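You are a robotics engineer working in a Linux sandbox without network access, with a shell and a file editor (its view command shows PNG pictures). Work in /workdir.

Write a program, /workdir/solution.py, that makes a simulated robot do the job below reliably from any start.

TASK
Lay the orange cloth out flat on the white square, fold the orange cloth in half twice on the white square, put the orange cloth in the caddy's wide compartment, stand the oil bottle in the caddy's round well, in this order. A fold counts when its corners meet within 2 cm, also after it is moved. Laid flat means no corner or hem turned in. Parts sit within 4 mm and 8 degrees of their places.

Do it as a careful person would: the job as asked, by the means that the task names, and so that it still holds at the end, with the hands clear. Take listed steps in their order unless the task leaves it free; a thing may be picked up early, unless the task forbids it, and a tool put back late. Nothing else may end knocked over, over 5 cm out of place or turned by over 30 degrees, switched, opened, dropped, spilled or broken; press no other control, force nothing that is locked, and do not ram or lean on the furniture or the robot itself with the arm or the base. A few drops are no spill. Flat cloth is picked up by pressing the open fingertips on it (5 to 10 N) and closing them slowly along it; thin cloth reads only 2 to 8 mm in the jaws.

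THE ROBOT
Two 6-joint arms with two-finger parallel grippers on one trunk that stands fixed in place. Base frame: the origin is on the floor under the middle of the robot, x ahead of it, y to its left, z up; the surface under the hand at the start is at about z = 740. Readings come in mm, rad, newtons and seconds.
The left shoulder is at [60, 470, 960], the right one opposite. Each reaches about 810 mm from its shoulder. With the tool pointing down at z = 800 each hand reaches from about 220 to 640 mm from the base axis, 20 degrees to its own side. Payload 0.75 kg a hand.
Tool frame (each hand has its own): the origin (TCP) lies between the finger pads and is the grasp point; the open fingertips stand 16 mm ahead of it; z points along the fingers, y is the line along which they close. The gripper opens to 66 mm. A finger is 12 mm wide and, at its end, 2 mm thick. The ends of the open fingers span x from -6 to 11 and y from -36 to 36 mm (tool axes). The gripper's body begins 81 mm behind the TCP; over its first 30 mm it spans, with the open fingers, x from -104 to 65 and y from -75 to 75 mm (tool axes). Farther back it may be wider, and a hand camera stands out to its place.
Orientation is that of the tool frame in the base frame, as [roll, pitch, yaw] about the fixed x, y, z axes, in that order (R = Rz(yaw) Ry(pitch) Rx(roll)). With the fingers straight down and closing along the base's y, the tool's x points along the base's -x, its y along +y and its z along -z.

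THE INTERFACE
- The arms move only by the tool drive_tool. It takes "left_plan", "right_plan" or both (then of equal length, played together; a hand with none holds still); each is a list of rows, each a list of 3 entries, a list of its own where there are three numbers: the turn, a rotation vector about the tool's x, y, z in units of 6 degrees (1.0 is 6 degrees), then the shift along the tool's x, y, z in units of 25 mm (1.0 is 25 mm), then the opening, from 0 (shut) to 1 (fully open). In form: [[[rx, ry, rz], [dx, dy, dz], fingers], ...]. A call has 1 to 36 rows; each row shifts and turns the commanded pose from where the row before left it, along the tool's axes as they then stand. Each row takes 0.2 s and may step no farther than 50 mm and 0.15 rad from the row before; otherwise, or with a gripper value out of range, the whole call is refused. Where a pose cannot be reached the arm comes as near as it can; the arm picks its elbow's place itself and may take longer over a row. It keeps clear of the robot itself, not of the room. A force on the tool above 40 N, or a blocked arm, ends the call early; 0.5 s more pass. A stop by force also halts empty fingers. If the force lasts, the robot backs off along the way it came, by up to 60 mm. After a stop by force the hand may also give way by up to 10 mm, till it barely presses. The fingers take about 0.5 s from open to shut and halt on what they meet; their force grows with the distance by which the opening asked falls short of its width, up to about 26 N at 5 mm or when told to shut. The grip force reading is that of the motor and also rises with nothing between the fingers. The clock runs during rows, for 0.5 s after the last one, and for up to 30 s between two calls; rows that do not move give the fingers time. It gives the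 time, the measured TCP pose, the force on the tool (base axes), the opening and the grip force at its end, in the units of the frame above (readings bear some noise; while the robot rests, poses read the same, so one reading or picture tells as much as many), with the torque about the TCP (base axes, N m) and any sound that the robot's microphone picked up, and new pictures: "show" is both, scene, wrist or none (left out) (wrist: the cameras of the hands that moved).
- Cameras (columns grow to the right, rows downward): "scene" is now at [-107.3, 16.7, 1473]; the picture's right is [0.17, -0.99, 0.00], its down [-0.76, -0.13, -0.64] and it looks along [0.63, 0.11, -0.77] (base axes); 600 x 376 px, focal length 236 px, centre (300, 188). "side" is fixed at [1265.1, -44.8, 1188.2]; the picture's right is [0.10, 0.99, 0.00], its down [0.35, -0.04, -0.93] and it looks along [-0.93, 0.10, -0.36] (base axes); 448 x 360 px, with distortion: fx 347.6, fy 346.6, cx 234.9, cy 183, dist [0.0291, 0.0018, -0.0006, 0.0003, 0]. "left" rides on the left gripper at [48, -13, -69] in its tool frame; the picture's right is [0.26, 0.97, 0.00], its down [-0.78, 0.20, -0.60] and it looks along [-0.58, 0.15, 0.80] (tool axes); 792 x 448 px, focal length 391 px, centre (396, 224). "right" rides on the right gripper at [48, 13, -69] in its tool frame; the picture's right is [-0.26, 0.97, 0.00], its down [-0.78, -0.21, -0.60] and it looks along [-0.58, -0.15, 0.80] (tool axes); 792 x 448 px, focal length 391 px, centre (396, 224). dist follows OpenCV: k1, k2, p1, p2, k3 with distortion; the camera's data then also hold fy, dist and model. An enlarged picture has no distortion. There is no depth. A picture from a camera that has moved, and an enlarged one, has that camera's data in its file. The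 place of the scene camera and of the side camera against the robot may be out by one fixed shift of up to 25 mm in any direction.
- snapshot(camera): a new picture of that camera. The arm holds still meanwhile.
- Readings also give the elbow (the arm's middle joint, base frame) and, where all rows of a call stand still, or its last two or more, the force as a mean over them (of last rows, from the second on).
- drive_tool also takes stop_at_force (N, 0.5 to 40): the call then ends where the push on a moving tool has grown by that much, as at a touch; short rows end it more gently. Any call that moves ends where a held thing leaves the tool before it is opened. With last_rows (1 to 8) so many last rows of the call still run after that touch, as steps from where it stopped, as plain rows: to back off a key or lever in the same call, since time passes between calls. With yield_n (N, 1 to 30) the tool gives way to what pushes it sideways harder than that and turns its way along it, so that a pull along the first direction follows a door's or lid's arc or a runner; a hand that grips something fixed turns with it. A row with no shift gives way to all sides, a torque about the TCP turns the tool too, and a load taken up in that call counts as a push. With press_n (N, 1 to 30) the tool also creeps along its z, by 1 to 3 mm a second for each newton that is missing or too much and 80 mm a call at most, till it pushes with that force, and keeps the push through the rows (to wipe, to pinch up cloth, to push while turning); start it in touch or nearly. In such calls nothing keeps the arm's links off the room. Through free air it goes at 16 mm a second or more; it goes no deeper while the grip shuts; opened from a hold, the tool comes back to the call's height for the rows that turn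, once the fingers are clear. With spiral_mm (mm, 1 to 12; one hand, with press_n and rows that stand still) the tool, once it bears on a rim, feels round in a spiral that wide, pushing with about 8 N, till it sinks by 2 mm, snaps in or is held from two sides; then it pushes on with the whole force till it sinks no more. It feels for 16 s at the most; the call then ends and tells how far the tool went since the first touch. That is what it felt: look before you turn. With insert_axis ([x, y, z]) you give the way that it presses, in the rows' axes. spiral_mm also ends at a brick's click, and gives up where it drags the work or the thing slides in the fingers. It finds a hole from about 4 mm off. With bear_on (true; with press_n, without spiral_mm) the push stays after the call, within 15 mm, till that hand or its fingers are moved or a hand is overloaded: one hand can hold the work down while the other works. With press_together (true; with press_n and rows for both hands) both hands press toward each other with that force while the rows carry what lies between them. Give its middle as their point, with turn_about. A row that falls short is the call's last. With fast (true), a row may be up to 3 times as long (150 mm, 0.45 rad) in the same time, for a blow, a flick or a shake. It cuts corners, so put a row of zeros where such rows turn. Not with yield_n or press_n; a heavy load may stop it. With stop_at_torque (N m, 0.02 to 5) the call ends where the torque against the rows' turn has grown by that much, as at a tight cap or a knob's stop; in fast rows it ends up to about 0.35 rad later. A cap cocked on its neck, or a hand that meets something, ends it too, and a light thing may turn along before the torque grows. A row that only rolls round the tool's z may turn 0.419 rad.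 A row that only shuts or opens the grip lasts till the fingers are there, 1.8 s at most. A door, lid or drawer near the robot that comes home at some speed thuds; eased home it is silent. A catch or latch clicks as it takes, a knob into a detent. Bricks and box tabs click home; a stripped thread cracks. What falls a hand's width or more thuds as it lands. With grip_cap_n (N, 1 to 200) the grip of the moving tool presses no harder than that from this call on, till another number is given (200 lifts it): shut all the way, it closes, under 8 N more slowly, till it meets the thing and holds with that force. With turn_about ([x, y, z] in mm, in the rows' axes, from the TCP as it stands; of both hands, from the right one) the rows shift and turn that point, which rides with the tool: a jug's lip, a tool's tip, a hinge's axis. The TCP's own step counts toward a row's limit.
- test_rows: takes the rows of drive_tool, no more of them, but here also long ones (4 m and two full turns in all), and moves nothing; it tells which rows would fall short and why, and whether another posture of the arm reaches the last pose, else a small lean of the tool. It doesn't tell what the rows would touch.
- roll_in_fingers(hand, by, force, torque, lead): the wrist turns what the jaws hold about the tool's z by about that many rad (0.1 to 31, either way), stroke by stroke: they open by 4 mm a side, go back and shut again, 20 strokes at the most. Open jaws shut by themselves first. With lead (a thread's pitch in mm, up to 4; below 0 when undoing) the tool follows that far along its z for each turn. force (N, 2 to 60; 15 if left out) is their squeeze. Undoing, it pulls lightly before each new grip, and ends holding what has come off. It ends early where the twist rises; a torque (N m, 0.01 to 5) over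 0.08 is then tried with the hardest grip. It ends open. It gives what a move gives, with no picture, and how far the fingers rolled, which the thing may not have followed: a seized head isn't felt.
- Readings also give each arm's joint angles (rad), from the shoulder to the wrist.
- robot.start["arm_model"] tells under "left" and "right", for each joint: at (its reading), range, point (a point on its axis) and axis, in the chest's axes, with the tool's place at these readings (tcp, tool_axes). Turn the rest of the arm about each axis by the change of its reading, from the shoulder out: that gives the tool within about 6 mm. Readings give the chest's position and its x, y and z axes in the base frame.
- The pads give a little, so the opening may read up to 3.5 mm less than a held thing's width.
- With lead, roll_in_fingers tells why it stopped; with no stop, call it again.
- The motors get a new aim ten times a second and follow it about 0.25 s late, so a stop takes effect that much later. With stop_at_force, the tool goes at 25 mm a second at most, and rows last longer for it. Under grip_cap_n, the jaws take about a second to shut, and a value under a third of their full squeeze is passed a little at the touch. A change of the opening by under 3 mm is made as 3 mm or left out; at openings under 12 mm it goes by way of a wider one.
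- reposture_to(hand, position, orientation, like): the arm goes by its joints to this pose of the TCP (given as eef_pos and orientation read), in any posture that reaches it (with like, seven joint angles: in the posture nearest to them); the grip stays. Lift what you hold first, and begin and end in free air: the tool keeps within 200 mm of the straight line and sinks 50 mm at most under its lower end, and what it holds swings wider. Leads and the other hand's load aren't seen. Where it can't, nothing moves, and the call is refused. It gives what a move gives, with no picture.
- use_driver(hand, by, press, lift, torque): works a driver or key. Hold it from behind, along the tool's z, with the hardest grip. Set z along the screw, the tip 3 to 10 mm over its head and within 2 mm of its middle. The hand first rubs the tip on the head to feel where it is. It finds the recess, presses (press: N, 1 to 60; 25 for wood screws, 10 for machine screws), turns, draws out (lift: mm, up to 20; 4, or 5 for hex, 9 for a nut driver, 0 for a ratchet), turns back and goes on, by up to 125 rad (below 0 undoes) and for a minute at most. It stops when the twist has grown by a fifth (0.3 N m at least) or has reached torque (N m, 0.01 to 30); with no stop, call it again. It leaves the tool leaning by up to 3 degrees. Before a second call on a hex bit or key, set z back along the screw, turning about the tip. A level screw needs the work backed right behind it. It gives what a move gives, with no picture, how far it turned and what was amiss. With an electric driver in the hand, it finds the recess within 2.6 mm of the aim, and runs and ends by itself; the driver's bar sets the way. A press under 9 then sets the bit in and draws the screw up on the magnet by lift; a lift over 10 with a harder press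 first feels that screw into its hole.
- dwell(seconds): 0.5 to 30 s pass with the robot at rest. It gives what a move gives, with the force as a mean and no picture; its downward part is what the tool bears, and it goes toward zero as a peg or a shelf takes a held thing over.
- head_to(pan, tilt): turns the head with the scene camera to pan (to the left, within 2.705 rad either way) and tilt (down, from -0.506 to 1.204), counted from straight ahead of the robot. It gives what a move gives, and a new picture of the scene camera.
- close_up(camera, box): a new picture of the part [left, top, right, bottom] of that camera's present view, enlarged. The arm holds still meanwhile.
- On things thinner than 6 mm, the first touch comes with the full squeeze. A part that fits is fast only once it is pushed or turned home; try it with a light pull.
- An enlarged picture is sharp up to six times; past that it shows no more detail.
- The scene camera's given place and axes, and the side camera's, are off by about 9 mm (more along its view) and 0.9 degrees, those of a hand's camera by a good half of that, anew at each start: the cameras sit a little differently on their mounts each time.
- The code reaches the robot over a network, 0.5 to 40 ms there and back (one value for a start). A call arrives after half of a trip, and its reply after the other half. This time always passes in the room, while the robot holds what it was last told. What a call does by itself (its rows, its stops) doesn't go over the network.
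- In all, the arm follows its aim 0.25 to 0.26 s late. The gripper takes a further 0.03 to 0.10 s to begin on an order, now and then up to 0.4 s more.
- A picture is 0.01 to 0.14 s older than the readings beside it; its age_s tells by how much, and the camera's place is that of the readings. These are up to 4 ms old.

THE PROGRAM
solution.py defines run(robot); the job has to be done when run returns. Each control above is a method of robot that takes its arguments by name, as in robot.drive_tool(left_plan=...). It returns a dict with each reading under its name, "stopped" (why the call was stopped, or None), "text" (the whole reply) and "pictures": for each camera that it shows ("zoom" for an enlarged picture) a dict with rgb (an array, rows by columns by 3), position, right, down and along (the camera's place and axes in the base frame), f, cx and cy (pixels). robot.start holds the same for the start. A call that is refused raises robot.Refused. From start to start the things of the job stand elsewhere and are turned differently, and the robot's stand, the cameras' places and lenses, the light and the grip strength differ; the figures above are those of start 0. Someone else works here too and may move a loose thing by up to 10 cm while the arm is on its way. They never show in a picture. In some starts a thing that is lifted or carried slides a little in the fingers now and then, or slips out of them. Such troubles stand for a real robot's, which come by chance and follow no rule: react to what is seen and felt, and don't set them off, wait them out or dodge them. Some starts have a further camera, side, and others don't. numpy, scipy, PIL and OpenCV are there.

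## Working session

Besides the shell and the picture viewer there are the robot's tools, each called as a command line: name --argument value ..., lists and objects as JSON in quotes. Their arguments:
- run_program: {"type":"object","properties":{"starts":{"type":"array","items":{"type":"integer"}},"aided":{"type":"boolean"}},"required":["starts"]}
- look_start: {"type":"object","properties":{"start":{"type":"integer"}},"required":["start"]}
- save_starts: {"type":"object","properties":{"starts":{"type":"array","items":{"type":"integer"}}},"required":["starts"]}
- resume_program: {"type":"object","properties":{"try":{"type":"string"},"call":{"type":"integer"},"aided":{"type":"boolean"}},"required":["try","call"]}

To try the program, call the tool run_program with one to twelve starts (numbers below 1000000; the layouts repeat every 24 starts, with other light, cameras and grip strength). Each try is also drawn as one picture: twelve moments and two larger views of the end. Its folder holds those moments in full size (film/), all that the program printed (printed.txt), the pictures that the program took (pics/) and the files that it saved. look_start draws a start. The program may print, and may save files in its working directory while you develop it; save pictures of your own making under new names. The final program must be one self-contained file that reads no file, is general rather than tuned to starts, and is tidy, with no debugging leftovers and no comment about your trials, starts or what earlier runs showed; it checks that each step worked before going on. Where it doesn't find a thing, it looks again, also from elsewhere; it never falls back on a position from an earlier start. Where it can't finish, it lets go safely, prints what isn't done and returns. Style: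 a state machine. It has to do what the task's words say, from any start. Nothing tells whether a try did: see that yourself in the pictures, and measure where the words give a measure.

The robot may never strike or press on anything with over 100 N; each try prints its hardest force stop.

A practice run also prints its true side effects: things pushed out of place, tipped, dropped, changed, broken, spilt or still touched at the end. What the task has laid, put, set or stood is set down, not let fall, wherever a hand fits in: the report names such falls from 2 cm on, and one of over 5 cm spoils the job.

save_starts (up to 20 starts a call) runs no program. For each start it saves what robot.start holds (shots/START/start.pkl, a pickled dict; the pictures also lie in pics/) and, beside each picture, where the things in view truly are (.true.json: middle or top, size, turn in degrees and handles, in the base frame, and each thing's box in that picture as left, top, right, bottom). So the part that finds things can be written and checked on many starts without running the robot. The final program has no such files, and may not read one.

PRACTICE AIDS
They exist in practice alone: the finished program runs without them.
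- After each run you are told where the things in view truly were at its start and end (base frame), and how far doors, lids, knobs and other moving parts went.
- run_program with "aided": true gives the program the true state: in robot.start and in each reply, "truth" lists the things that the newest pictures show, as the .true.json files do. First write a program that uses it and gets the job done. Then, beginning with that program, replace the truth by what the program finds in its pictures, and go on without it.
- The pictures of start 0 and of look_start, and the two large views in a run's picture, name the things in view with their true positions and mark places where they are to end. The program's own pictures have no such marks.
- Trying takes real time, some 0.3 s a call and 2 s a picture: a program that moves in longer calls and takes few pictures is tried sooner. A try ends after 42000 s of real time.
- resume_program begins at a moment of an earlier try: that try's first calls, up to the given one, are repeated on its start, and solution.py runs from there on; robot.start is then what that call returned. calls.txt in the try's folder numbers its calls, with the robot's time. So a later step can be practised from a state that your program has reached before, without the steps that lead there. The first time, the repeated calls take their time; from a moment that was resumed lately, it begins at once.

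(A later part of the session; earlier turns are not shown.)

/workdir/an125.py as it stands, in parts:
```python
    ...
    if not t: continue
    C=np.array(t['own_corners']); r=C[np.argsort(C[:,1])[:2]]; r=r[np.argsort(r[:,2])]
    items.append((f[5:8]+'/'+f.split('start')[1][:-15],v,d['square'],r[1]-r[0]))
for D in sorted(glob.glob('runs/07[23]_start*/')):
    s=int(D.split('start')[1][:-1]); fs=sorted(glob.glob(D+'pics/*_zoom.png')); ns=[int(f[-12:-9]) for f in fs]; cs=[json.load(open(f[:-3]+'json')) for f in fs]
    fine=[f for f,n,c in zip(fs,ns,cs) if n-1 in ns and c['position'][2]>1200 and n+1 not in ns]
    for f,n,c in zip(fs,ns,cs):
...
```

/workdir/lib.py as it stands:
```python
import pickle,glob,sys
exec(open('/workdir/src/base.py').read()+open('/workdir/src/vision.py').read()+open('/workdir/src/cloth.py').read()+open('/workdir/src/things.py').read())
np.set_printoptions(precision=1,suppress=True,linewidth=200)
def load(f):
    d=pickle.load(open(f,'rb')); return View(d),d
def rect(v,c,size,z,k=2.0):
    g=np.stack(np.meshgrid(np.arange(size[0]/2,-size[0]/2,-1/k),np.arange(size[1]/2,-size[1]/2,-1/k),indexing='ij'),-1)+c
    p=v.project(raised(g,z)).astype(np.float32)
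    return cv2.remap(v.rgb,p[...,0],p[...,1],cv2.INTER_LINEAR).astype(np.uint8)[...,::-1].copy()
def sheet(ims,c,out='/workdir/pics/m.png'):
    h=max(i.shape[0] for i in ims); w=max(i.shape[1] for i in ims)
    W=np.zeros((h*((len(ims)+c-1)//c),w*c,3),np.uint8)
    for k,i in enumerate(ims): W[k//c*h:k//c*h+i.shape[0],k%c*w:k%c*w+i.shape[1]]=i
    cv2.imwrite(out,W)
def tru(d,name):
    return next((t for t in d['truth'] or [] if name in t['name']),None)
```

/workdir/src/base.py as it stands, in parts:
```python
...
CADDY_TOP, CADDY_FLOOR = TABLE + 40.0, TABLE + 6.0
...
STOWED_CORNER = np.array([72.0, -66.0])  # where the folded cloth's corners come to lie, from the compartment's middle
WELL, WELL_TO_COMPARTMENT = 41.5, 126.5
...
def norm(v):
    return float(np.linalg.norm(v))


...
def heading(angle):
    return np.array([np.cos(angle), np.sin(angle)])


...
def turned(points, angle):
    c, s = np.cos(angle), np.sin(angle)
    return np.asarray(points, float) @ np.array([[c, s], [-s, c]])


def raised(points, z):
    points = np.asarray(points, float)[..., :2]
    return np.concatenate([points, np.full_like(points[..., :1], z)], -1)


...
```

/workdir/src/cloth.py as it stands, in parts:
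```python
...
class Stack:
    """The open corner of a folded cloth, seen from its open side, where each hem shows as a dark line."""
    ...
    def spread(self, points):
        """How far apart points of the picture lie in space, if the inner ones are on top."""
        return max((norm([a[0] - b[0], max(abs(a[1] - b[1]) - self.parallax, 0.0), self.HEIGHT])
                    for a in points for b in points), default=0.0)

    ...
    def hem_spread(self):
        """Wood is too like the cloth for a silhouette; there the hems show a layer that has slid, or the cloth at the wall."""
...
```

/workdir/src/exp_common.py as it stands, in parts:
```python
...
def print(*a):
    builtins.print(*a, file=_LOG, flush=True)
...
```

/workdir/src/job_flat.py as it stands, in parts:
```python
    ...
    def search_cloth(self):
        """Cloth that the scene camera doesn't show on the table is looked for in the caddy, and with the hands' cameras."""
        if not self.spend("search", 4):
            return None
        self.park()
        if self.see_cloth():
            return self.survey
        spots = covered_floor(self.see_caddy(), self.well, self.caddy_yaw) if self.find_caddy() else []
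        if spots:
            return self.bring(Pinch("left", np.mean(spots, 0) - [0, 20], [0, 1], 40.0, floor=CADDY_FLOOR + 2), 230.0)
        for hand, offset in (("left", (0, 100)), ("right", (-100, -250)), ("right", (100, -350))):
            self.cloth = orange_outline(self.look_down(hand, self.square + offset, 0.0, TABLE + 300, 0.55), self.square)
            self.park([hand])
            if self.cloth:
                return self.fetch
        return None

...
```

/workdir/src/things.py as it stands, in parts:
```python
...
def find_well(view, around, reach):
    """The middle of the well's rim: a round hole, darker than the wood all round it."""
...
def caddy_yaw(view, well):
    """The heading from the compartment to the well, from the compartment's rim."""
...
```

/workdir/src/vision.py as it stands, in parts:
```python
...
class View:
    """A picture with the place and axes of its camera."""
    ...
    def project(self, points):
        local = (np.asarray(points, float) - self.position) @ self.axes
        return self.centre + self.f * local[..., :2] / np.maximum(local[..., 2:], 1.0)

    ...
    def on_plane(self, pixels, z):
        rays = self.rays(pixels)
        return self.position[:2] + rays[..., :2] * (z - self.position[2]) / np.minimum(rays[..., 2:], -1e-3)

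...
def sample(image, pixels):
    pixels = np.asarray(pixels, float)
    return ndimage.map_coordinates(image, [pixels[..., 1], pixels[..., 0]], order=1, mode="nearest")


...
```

View /workdir/pics/m.png

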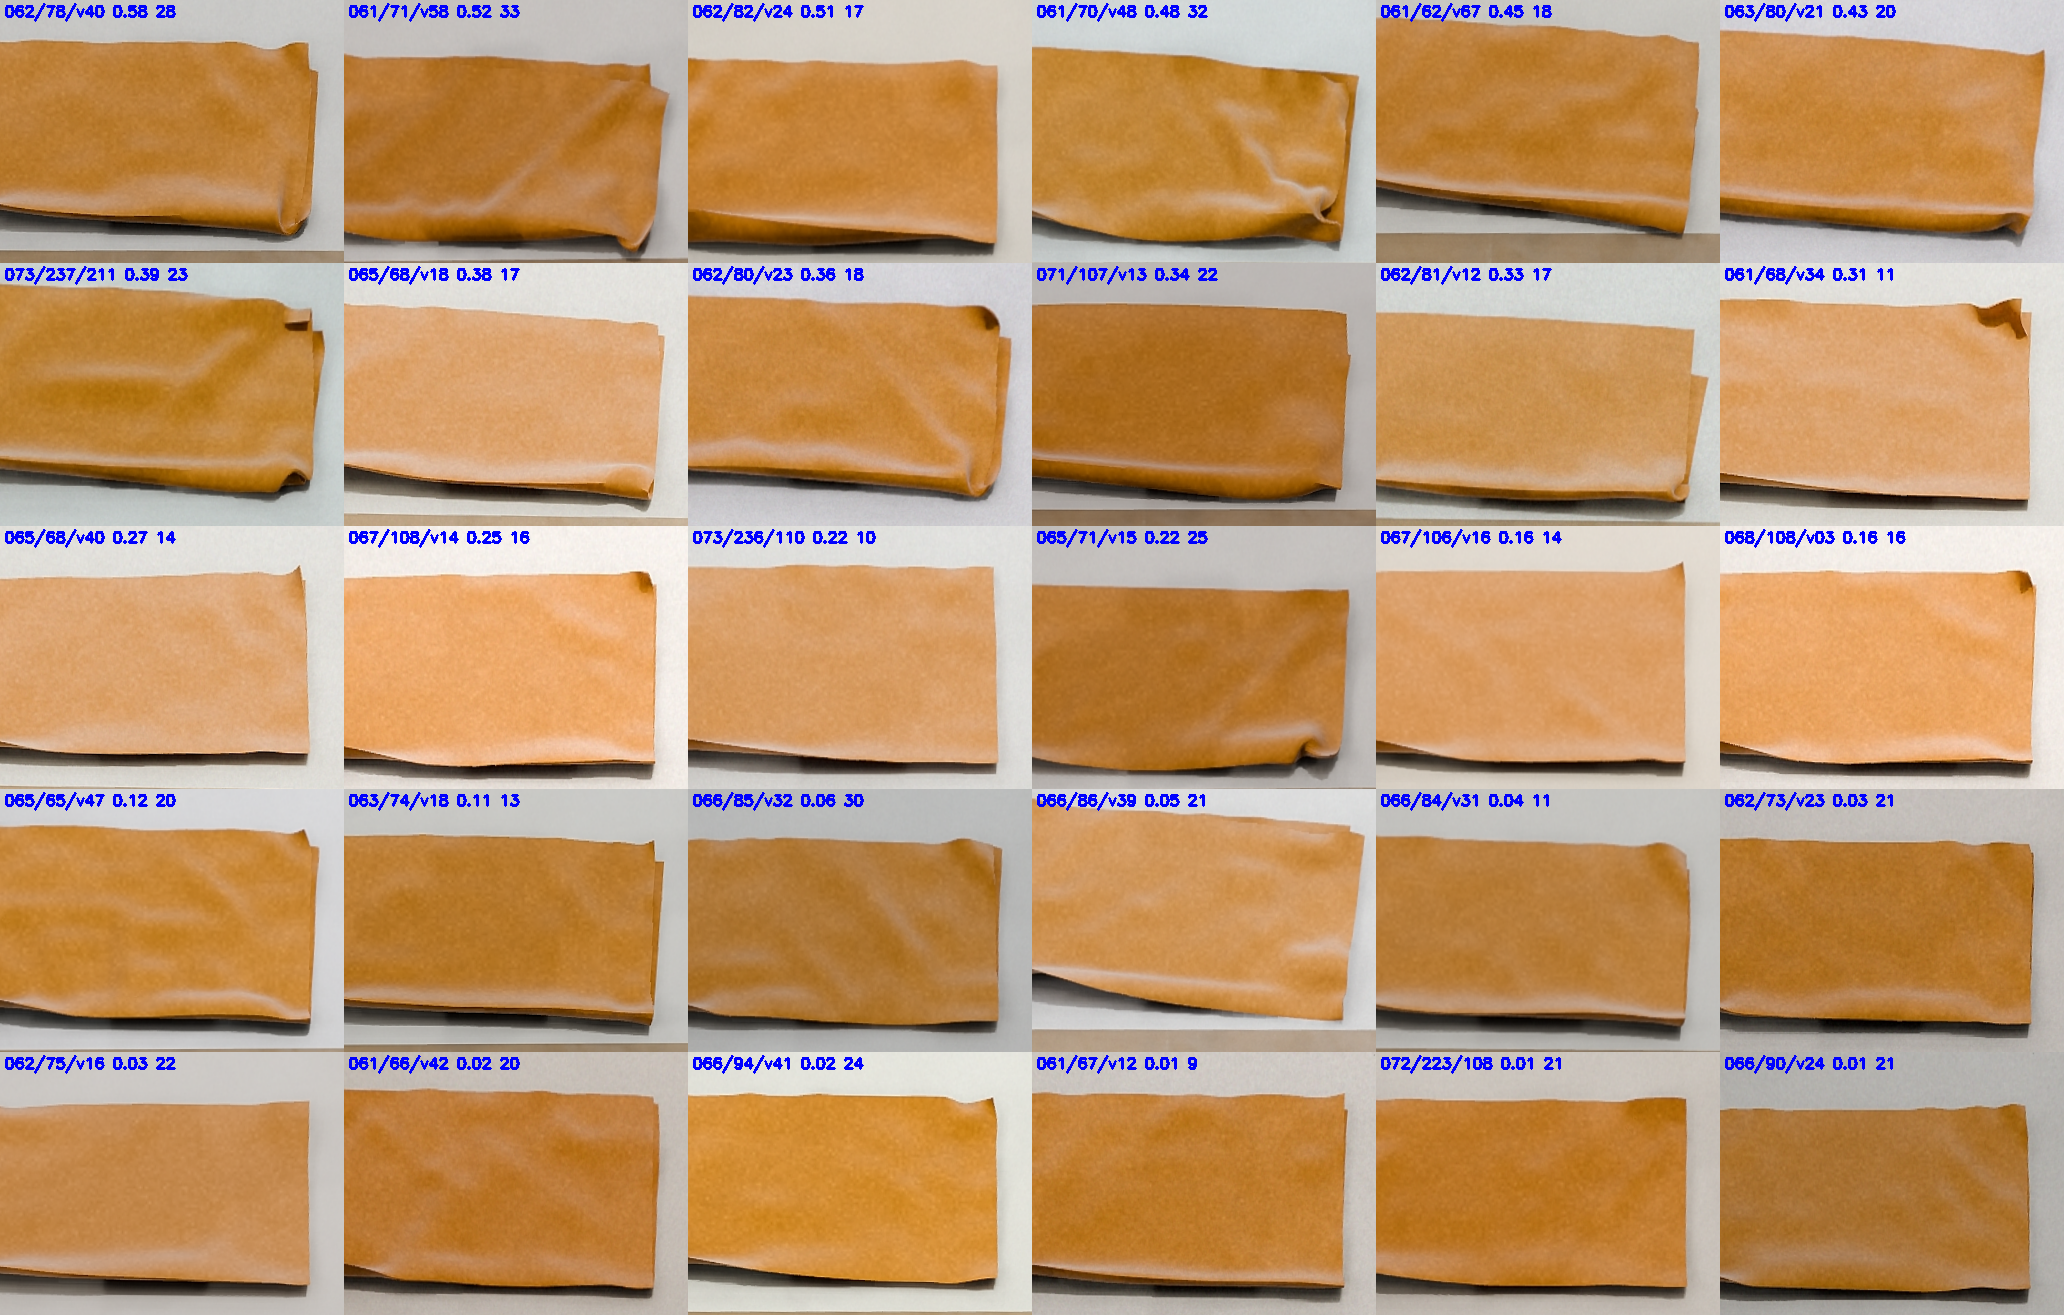

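```bash
cd /workdir && cat > an127.py <<'E'
# caddy close-ups: measure, whether the cloth runs on behind the wall, and the truth
from lib import *
import json,re
def parts(st):
    zone = (np.abs(st.grid[..., 0] - 13) < 15) & (st.grid[..., 1] < 42) & st.in_view
    hems = [np.median(hem[:, 1]) for hem in st.hems(zone) if hem[-1, 0] > 24]
    wall = st.grid[zone][:, 1].min(initial=42.0)
    red = np.log((st.rgb[..., 0] + 6) / (st.rgb[..., 1] + 6))
    return sorted(np.round(hems)),wall,np.median(red[zone & (st.grid[..., 1] < wall + 8)])/np.median(red[200:, 240:])
sp=lambda C:np.linalg.norm(C[:,None]-C[None],axis=-1).max()
rows=[]
for f in sorted(glob.glob('runs/0[67]*_start*/v*caddy_w0.pkl')):
    v,d=load(f); c=d['well']+turned(STOWED_CORNER-[WELL_TO_COMPARTMENT,0],d['caddy_yaw'])
    if v.position[2]>900: continue
    st=Stack(v,c,d['caddy_yaw'],CADDY_FLOOR); C=np.array(d['truth']['own_corners'])+np.r_[d['dS'],0]
    y=turned(C[:,:2]-c,-d['caddy_yaw'])[np.argsort(C[:,2]),1]
    rows.append((st.hem_spread(),f[5:8]+'/'+f.split('start')[1][:-13],sp(C),y,parts(st),st))
SQ={}
for ks,S in (((0,7),(450,60)),((1,3,6,14,17,19,22),(500,10)),((2,9,16,20),(550,60)),((4,),(450,10)),((5,),(500,110)),((8,15,21),(400,10)),((10,12,18,23),(600,10)),((11,),(500,-90)),((13,),(550,10))):
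    for k in ks: SQ[k]=np.array(S,float)
T={216:15.5,217:11,218:17,219:12,220:13,221:67,222:9,223:7,224:14,225:9,226:9,227:10,228:27.2,229:19.5,230:12.4,231:7.7,232:10.5,233:10,234:12.2,235:15.4,236:9.7,237:39.6,238:13.2,239:10}
def pic(f):
    c=json.load(open(f[:-3]+'json')); c['rgb']=cv2.imread(f)[...,::-1]; return View(c)
for D in sorted(glob.glob('runs/07[23]_start*/')):
    s=int(D.split('start')[1][:-1]); S=SQ[s%24]; fs=sorted(glob.glob(D+'pics/*_zoom.png'))
    for i,f in enumerate(fs):
        c=json.load(open(f[:-3]+'json'))
        if not (c['position'][2]<920 and c['along'][2]<-.5) or c['position'][1]<S[1]+150: continue
        cv,v=pic(f),pic(fs[i-1]); w=find_well(v,S+[100,330],100); y=caddy_yaw(v,w)
        best=None; c0=cv.on_plane(cv.size/2,746)-[-7,17]
        # the wall's inner top edge fixes the corner's place across the caddy
        def edge(dy):
            P=c0+turned(np.column_stack([np.linspace(-25,10,15),np.full(15,dy-29.)]),y); n=heading(y+np.pi/2)
            L=np.log(cv.rgb[...,2]+6); return np.mean(sample(L,cv.project(raised(P-1.5*n,CADDY_TOP)))-sample(L,cv.project(raised(P+1.5*n,CADDY_TOP))))
        dy=max(np.arange(-22,15,.5),key=edge); st=Stack(cv,c0+dy*heading(y+np.pi/2)+[0,0],y,CADDY_FLOOR)
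        rows.append((st.hem_spread(),D[5:8]+'/%d/%s'%(s,f[-12:-9]),T[s],np.array([dy]),parts(st),st))
rows.sort(key=lambda r:-r[0])
for m,n,t,y,(h,w,red),st in rows: print('%-13s seen %4.1f true %4.1f'%(n,m,t),'WALL' if red>.9 else '    ','red %.2f wall %3.0f'%(red,w),'hems',[int(k) for k in h],'y',y.round())
ims=[]
for m,n,t,y,p,st in rows[:40]:
    im=np.ascontiguousarray((st.rgb*np.where(st.in_view,1,.6)[...,None]).astype(np.uint8)[...,::-1]); im=cv2.resize(im,None,fx=.7,fy=.7); cv2.putText(im,'%s %.0f/%.0f'%(n,m,t),(4,16),0,.5,(255,255,0),2); ims.append(im)
sheet(ims,8)
E
python3 an127.py
```

```text
071/180/v23   seen 24.1 true 28.2      red 0.68 wall -12 hems [5, 21, 33] y [24. 13.  9. 37.]
072/221/390   seen 24.0 true 67.0      red 0.86 wall -13 hems [-2, 25] y [12.]
067/167/v25   seen 23.2 true 24.2 WALL red 0.90 wall -13 hems [-12, 14] y [ -3. -10.  -3.  11.]
066/86/v26    seen 23.1 true 79.2 WALL red 0.95 wall  -8 hems [20] y [-5. -9. 70. 41.]
064/76/v27    seen 21.8 true 27.6      red 0.83 wall -12 hems [-11, 14] y [ -2.  -3.  11. -15.]
067/132/v26   seen 21.7 true 26.6      red 0.70 wall -16 hems [-6, 18] y [ 2.  1. 19. -6.]
066/94/v27    seen 19.5 true 16.2 WALL red 0.91 wall  -9 hems [3, 14] y [3. 3. 7. 1.]
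063/82/v36    seen 19.2 true 22.7 WALL red 1.19 wall -12 hems [-4, 11] y [-11.  -8.  -7.   7.]
073/228/308   seen 18.9 true 27.2 WALL red 1.23 wall -11 hems [0, 11] y [5.]
071/107/v30   seen 18.2 true 28.6      red 0.59 wall -15 hems [-4, 16] y [ 4. -1.  6. 21.]
062/73/v35    seen 18.2 true 13.0 WALL red 1.04 wall  -9 hems [-2, 12] y [ 6.  7. -3.  7.]
067/162/v32   seen 18.1 true 34.6      red 0.73 wall -14 hems [-4, 18] y [ 1. 24. 33. 16.]
067/143/v35   seen 17.2 true 26.6      red 0.76 wall -12 hems [7, 27] y [ 2.  6. 27.  3.]
073/238/178   seen 15.5 true 13.2 WALL red 0.91 wall  -8 hems [1, 12] y [10.]
066/89/v26    seen 14.5 true 10.7 WALL red 0.93 wall  -9 hems [9] y [12. 13.  7.  7.]
073/237/255   seen 14.4 true 39.6 WALL red 1.20 wall -11 hems [-6, 6] y [14.]
071/215/v34   seen 13.9 true 21.4      red 0.74 wall -12 hems [12, 29] y [ 8. 15. 17. 26.]
071/131/v31   seen 13.8 true 24.4 WALL red 0.98 wall -12 hems [4] y [  3. -16. -18.  -6.]
072/221/763   seen 13.1 true 67.0      red 0.63 wall -14 hems [-10, 5] y [12.]
072/216/313   seen 13.0 true 15.5 WALL red 1.43 wall -11 hems [-8, -3, 4] y [13.]
071/210/v30   seen 12.8 true  9.4 WALL red 0.95 wall -13 hems [-5, 2] y [ 4. -0. -4.  2.]
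073/229/403   seen 12.6 true 19.5 WALL red 0.99 wall -12 hems [3] y [10.]
072/220/184   seen 12.5 true 13.0 WALL red 1.40 wall  -8 hems [-6, 0, 7] y [9.]
072/222/133   seen 12.4 true  9.0 WALL red 1.20 wall -10 hems [-4, 5] y [14.]
066/92/v31    seen 12.0 true 14.4      red 0.81 wall -10 hems [3, 17] y [11. 12. 19.  5.]
072/218/212   seen 11.6 true 17.0      red 0.77 wall -10 hems [4, 18] y [10.]
071/109/v28   seen 11.5 true 14.8 WALL red 0.90 wall -11 hems [2] y [ -8. -10. -12.  -1.]
071/178/v34   seen 11.4 true 13.9 WALL red 1.12 wall -12 hems [-6, 2] y [ 5.  3. -1. -6.]
062/77/v44    seen 11.3 true  9.4 WALL red 1.11 wall  -7 hems [1, 7] y [ 4. -1.  2.  2.]
064/78/v27    seen 11.2 true 14.5      red 0.53 wall -16 hems [9, 21] y [16.  9. 18. 17.]
064/75/v42    seen 11.1 true 13.3      red 0.72 wall -14 hems [-3, 10] y [-1. -3.  8.  7.]
073/230/152   seen 10.7 true 12.4 WALL red 1.22 wall -10 hems [-4, 3] y [14.]
073/235/134   seen 10.6 true 15.4 WALL red 1.12 wall  -9 hems [4] y [8.]
063/81/v32    seen 10.5 true 15.5      red 0.90 wall -12 hems [-8, 5] y [ 7.  6. -7.  0.]
066/87/v70    seen  9.9 true 23.6      red 0.72 wall -13 hems [-4, 2, 8] y [-16.   6.   0.  -2.]
073/236/146   seen  9.8 true  9.7 WALL red 0.97 wall  -8 hems [-6, 4] y [14.]
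072/219/158   seen  9.7 true 12.0 WALL red 1.10 wall  -4 hems [-3, 8] y [5.]
073/239/252   seen  9.6 true 10.0 WALL red 1.01 wall -16 hems [-14, -6] y [11.]
072/226/156   seen  9.5 true  9.0      red 0.85 wall -14 hems [3, 14] y [10.]
071/186/v28   seen  9.1 true 19.4 WALL red 1.06 wall -15 hems [-14, -5] y [-10. -12.  -6.  -7.]
072/225/131   seen  8.8 true  9.0 WALL red 1.06 wall -10 hems [-7, 0] y [10.]
073/234/252   seen  8.6 true 12.2      red 0.73 wall -14 hems [4, 8, 13] y [10.]
063/72/v26    seen  8.5 true 12.4      red 0.79 wall -10 hems [-4, 5] y [ 1.  1.  3. -5.]
072/217/156   seen  8.4 true 11.0 WALL red 1.31 wall -11 hems [-1] y [14.]
064/77/v31    seen  8.4 true  7.3      red 0.64 wall -14 hems [6, 15] y [13. 14.  8. 15.]
071/133/v39   seen  8.3 true 17.2 WALL red 1.05 wall -12 hems [-4] y [-15. -18.  -3. -19.]
066/87/v29    seen  8.0 true 17.1      red 0.59 wall -13 hems [-3, 6] y [ 1.  3. -5.  1.]
071/204/v30   seen  7.8 true 11.2      red 0.79 wall -14 hems [2, 9] y [5. 1. 8. 3.]
067/106/v27   seen  7.7 true 17.0      red 0.65 wall -14 hems [3, 10] y [18.  2. 14.  7.]
064/72/v37    seen  7.6 true  8.5 WALL red 1.14 wall  -8 hems [-7, 0] y [-2. -5. -8. -7.]
062/83/v33    seen  7.5 true 16.8 WALL red 1.44 wall  -7 hems [1] y [ 2.  0. -7. -5.]
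064/73/v31    seen  7.5 true 15.0      red 0.59 wall -13 hems [-1, 6] y [ 1.  0. 15.  2.]
064/74/v33    seen  7.4 true 10.1      red 0.65 wall -14 hems [-1, 6] y [ 3.  2. -2.  4.]
063/77/v30    seen  7.3 true  9.0      red 0.73 wall -11 hems [0, 7] y [5. 4. 4. 4.]
071/202/v30   seen  7.2 true 14.5      red 0.80 wall -13 hems [0, 2, 6] y [4. 1. 2. 2.]
067/154/v28   seen  7.2 true 15.5      red 0.85 wall -14 hems [-1, 5] y [13.  5.  0.  4.]
073/232/158   seen  7.2 true 10.5 WALL red 0.90 wall  -8 hems [-2] y [8.]
063/75/v29    seen  7.2 true 15.2      red 0.71 wall -14 hems [5, 11] y [5. 4. 1. 7.]
072/227/263   seen  7.1 true 10.0      red 0.72 wall -14 hems [-7, -1] y [10.]
063/76/v29    seen  7.1 true  7.8      red 0.60 wall -13 hems [4, 9] y [11. 11.  4.  7.]
073/233/138   seen  7.0 true 10.0 WALL red 1.17 wall -12 hems [-12, -8] y [14.]
064/83/v32    seen  7.0 true 21.1 WALL red 1.31 wall  -9 hems [-4] y [ -8.  -9. -19.  -5.]
062/75/v28    seen  7.0 true  9.2 WALL red 1.21 wall  -8 hems [-6] y [ 1. -2. -7. -4.]
062/79/v42    seen  7.0 true  9.3 WALL red 1.42 wall  -3 hems [-3] y [ -7.  -9. -10.  -9.]
063/78/v21    seen  7.0 true  6.7 WALL red 1.21 wall  -9 hems [-6] y [ -9. -10. -12.  -7.]
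063/79/v41    seen  7.0 true 20.8      red 0.63 wall -15 hems [2] y [11. 10.  5. 24.]
063/83/v26    seen  7.0 true  8.3 WALL red 1.08 wall  -9 hems [-7] y [ -9. -10. -15. -10.]
064/79/v24    seen  7.0 true 18.2 WALL red 1.18 wall  -8 hems [-6] y [-10. -14.  -3. -12.]
064/80/v54    seen  7.0 true 82.5      red 0.61 wall -16 hems [-8] y [ 1.  1. -8. 74.]
064/81/v37    seen  7.0 true 13.2      red 0.60 wall -16 hems [6] y [13. 13.  5.  9.]
066/91/v22    seen  7.0 true 12.3 WALL red 1.08 wall -10 hems [-7] y [ -8. -11.  -6. -10.]
066/93/v44    seen  7.0 true 10.2      red 0.76 wall -12 hems [3] y [6. 3. 2. 7.]
067/114/v29   seen  7.0 true 13.9      red 0.78 wall -14 hems [-4] y [10. -2.  6. -2.]
073/231/177   seen  7.0 true  7.7 WALL red 1.07 wall -11 hems [-10, -7] y [8.]
063/73/v26    seen  0.0 true 10.4 WALL red 1.01 wall  -8 hems [] y [-15. -14. -22. -21.]
063/74/v33    seen  0.0 true 26.1 WALL red 1.01 wall -11 hems [] y [-15. -12.   4. -14.]
066/88/v50    seen  0.0 true  9.1 WALL red 0.97 wall -10 hems [] y [-18. -22. -25. -22.]
066/94/v50    seen  0.0 true 11.6 WALL red 1.14 wall  -8 hems [] y [-13. -16. -18. -15.]
067/138/v26   seen  0.0 true 38.8 WALL red 1.08 wall -16 hems [] y [ 15.  22. -14. -16.]
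067/156/v42   seen  0.0 true 23.3 WALL red 0.93 wall -13 hems [] y [ -9. -11. -13. -19.]
072/223/144   seen  0.0 true  7.0 WALL red 1.20 wall  -7 hems [] y [12.]
```

View /workdir/pics/m.png

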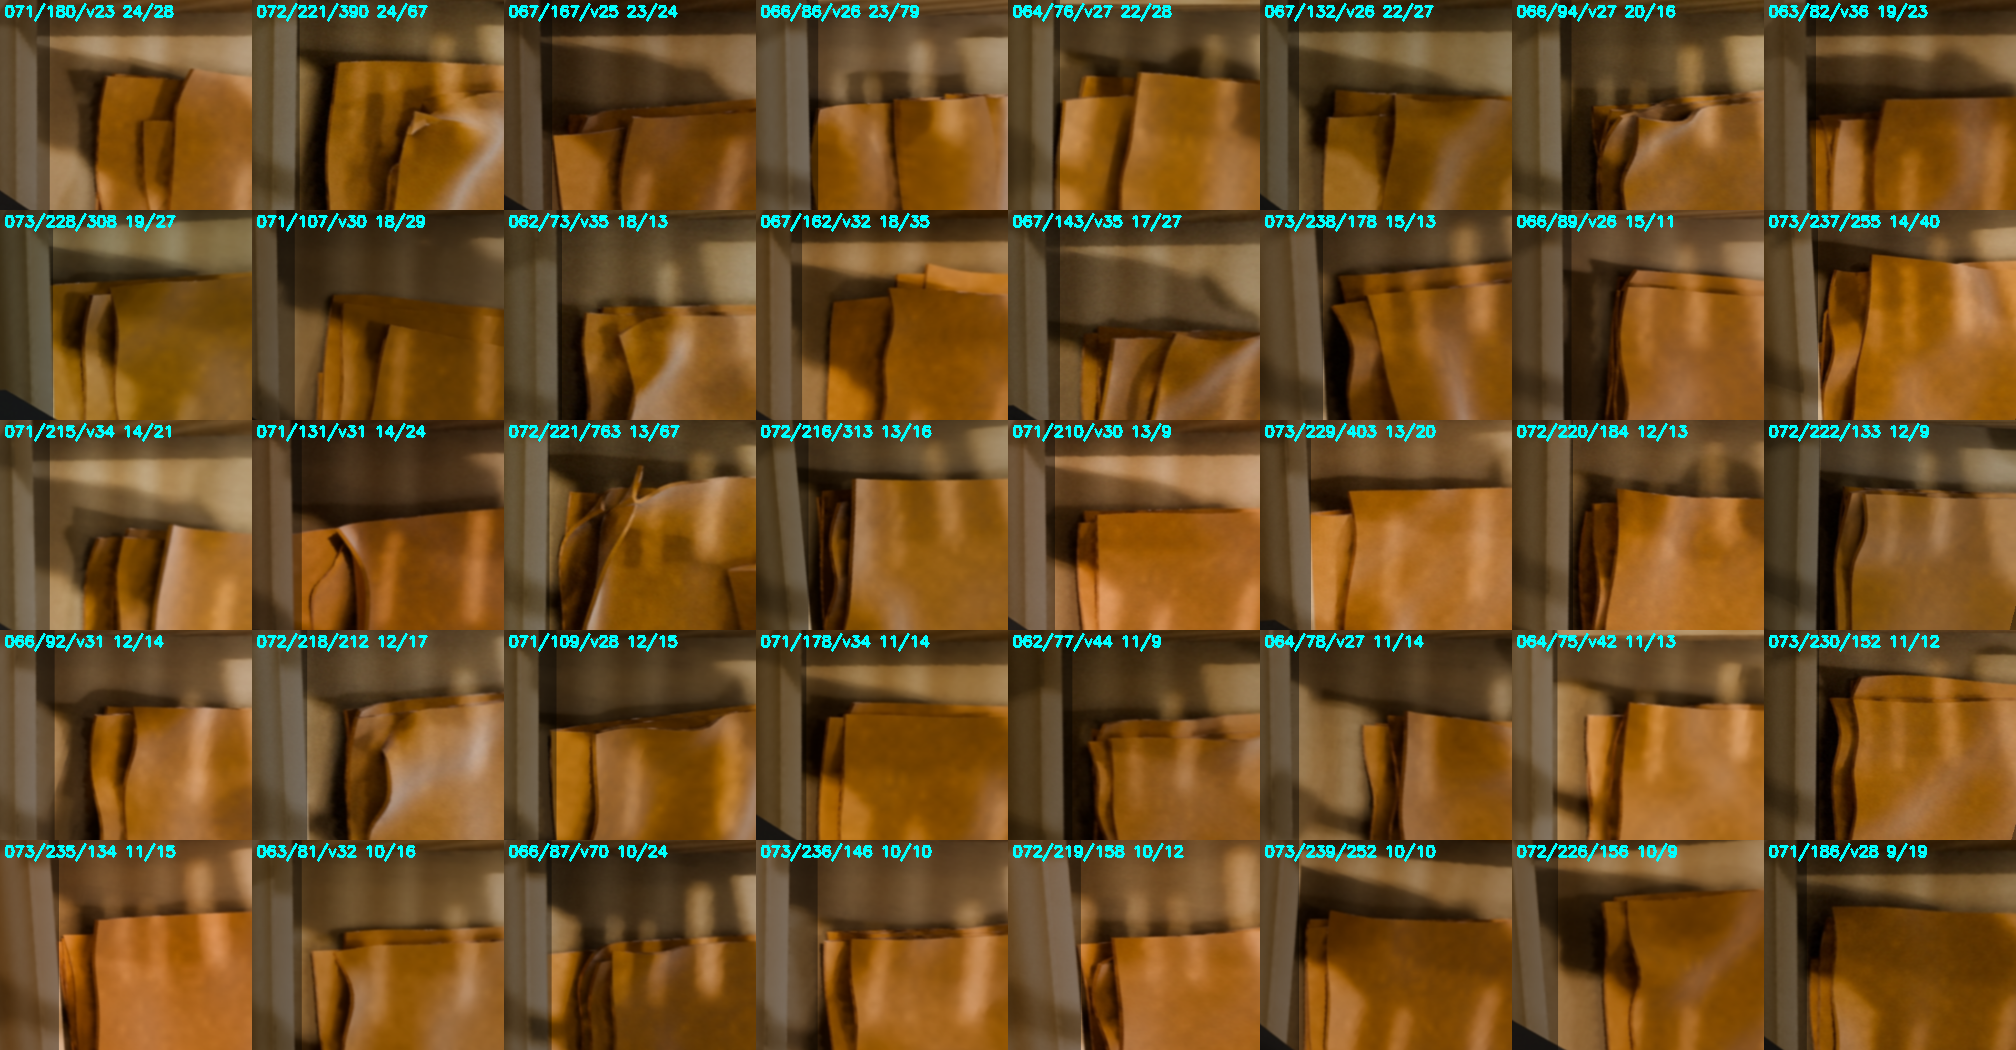

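```bash
cd /workdir && cat > an128.py <<'E'
exec(open('an127.py').read().split("rows.sort")[0])
out=[]
for m,n,t,y,p,st in rows:
    zone = (np.abs(st.grid[..., 0] - 13) < 15) & (st.grid[..., 1] < 42) & st.in_view
    hems = [np.median(hem[:, 1]) for hem in st.hems(zone) if hem[-1, 0] > 24]
    wall = st.grid[zone][:, 1].min(initial=42.0)
    band=zone & (st.grid[..., 1] < wall + 8)
    a,b=np.median(st.rgb[band],0),np.median(st.rgb[200:,240:].reshape(-1,3),0)
    chroma=(a[0]-a[2])/(b[0]-b[2]); red=p[2]
    at=red>.9 and chroma>.6
    s0=st.spread([(0.,h) for h in hems]); s1=st.spread([(0.,h) for h in hems+([wall-2] if hems and at else [])])
    out.append((s1,n,t,s0,m,red,chroma,at))
out.sort(key=lambda r:-r[0])
for o in out[:42]: print('new %4.1f %-13s true %4.1f hems only %4.1f old %4.1f red %.2f chroma %.2f'%o[:7],'WALL'*int(o[7]),'BAD'*int(o[2]>20))
print([(o[1],round(o[5],2),round(float(o[6]),2)) for o in out[42:] if o[5]>.9])
E
python3 an128.py
```

```text
new 25.0 066/86/v26    true 79.2 hems only  7.0 old 23.1 red 0.95 chroma 0.84 WALL BAD
new 24.1 071/180/v23   true 28.2 hems only 24.1 old 24.1 red 0.68 chroma 0.49  BAD
new 24.0 072/221/390   true 67.0 hems only 24.0 old 24.0 red 0.86 chroma 0.42  BAD
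new 22.3 067/167/v25   true 24.2 hems only 22.3 old 23.2 red 0.90 chroma 0.35  BAD
new 21.8 064/76/v27    true 27.6 hems only 21.8 old 21.8 red 0.83 chroma 1.02  BAD
new 21.7 067/132/v26   true 26.6 hems only 21.7 old 21.7 red 0.70 chroma 0.41  BAD
new 20.8 073/228/308   true 27.2 hems only  9.4 old 18.9 red 1.23 chroma 1.02 WALL BAD
new 18.2 071/107/v30   true 28.6 hems only 18.2 old 18.2 red 0.59 chroma 0.71  BAD
new 18.1 067/162/v32   true 34.6 hems only 18.1 old 18.1 red 0.73 chroma 0.39  BAD
new 17.2 067/143/v35   true 26.6 hems only 17.2 old 17.2 red 0.76 chroma 0.52  BAD
new 16.2 073/237/255   true 39.6 hems only 10.9 old 14.4 red 1.20 chroma 0.72 WALL BAD
new 15.5 071/131/v31   true 24.4 hems only  7.0 old 13.8 red 0.98 chroma 1.24 WALL BAD
new 14.3 073/229/403   true 19.5 hems only  7.0 old 12.6 red 0.99 chroma 1.18 WALL 
new 13.9 071/215/v34   true 21.4 hems only 13.9 old 13.9 red 0.74 chroma 0.46  BAD
new 13.2 071/109/v28   true 14.8 hems only  7.0 old 11.5 red 0.90 chroma 1.16 WALL 
new 13.1 072/221/763   true 67.0 hems only 13.1 old 13.1 red 0.63 chroma 0.74  BAD
new 12.7 063/82/v36    true 22.7 hems only 12.7 old 19.2 red 1.19 chroma 0.53  BAD
new 12.2 073/235/134   true 15.4 hems only  7.0 old 10.6 red 1.12 chroma 0.98 WALL 
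new 12.0 066/92/v31    true 14.4 hems only 12.0 old 12.0 red 0.81 chroma 0.50  
new 11.7 062/73/v35    true 13.0 hems only 11.7 old 18.2 red 1.04 chroma 0.30  
new 11.6 072/218/212   true 17.0 hems only 11.6 old 11.6 red 0.77 chroma 0.76  
new 11.2 073/236/146   true  9.7 hems only  8.2 old  9.8 red 0.97 chroma 0.75 WALL 
new 11.2 064/78/v27    true 14.5 hems only 11.2 old 11.2 red 0.53 chroma 0.65  
new 11.1 072/219/158   true 12.0 hems only  9.0 old  9.7 red 1.10 chroma 0.76 WALL 
new 11.1 073/239/252   true 10.0 hems only  8.1 old  9.6 red 1.01 chroma 0.67 WALL 
new 11.1 064/75/v42    true 13.3 hems only 11.1 old 11.1 red 0.72 chroma 0.74  
new 10.5 072/220/184   true 13.0 hems only 10.5 old 12.5 red 1.40 chroma 0.34  
new 10.5 063/81/v32    true 15.5 hems only 10.5 old 10.5 red 0.90 chroma 0.78  
new 10.1 072/225/131   true  9.0 hems only  7.6 old  8.8 red 1.06 chroma 1.16 WALL 
new 10.0 072/216/313   true 15.5 hems only 10.0 old 13.0 red 1.43 chroma 0.31  
new  9.9 066/87/v70    true 23.6 hems only  9.9 old  9.9 red 0.72 chroma 1.03  BAD
new  9.5 072/226/156   true  9.0 hems only  9.5 old  9.5 red 0.85 chroma 0.36  
new  9.5 066/94/v27    true 16.2 hems only  9.5 old 19.5 red 0.91 chroma 0.30  
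new  9.5 071/133/v39   true 17.2 hems only  7.0 old  8.3 red 1.05 chroma 1.27 WALL 
new  8.6 073/238/178   true 13.2 hems only  8.6 old 15.5 red 0.91 chroma 0.18  
new  8.6 073/234/252   true 12.2 hems only  8.6 old  8.6 red 0.73 chroma 0.37  
new  8.5 063/72/v26    true 12.4 hems only  8.5 old  8.5 red 0.79 chroma 0.52  
new  8.4 064/77/v31    true  7.3 hems only  8.4 old  8.4 red 0.64 chroma 0.70  
new  8.3 071/186/v28   true 19.4 hems only  8.3 old  9.1 red 1.06 chroma 0.38  
new  8.0 066/87/v29    true 17.1 hems only  8.0 old  8.0 red 0.59 chroma 0.81  
new  7.9 072/222/133   true  9.0 hems only  7.9 old 12.4 red 1.20 chroma 0.13  
new  7.9 073/232/158   true 10.5 hems only  7.0 old  7.2 red 0.90 chroma 1.01 WALL 
[('071/178/v34', np.float32(1.12), 0.19), ('071/210/v30', np.float32(0.95), 0.29), ('073/233/138', np.float32(1.17), 0.79), ('073/230/152', np.float32(1.22), 0.13), ('064/83/v32', np.float32(1.31), 0.83), ('073/231/177', np.float32(1.07), 1.02), ('064/72/v37', np.float32(1.14), 0.54), ('062/77/v44', np.float32(1.11), 0.26), ('062/75/v28', np.float32(1.21), 0.73), ('062/79/v42', np.float32(1.42), 1.37), ('062/83/v33', np.float32(1.44), 0.44), ('063/78/v21', np.float32(1.21), 0.62), ('063/83/v26', np.float32(1.08), 0.61), ('064/79/v24', np.float32(1.18), 1.02), ('066/89/v26', np.float32(0.93), 0.32), ('066/91/v22', np.float32(1.08), 1.11), ('072/217/156', np.float32(1.31), 0.44), ('063/73/v26', np.float32(1.01), 0.62), ('063/74/v33', np.float32(1.01), 0.94), ('066/88/v50', np.float32(0.97), 0.93), ('066/94/v50', np.float32(1.14), 0.86), ('067/138/v26', np.float32(1.08), 0.72), ('067/156/v42', np.float32(0.93), 1.05), ('072/223/144', np.float32(1.2), 0.77)]
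```

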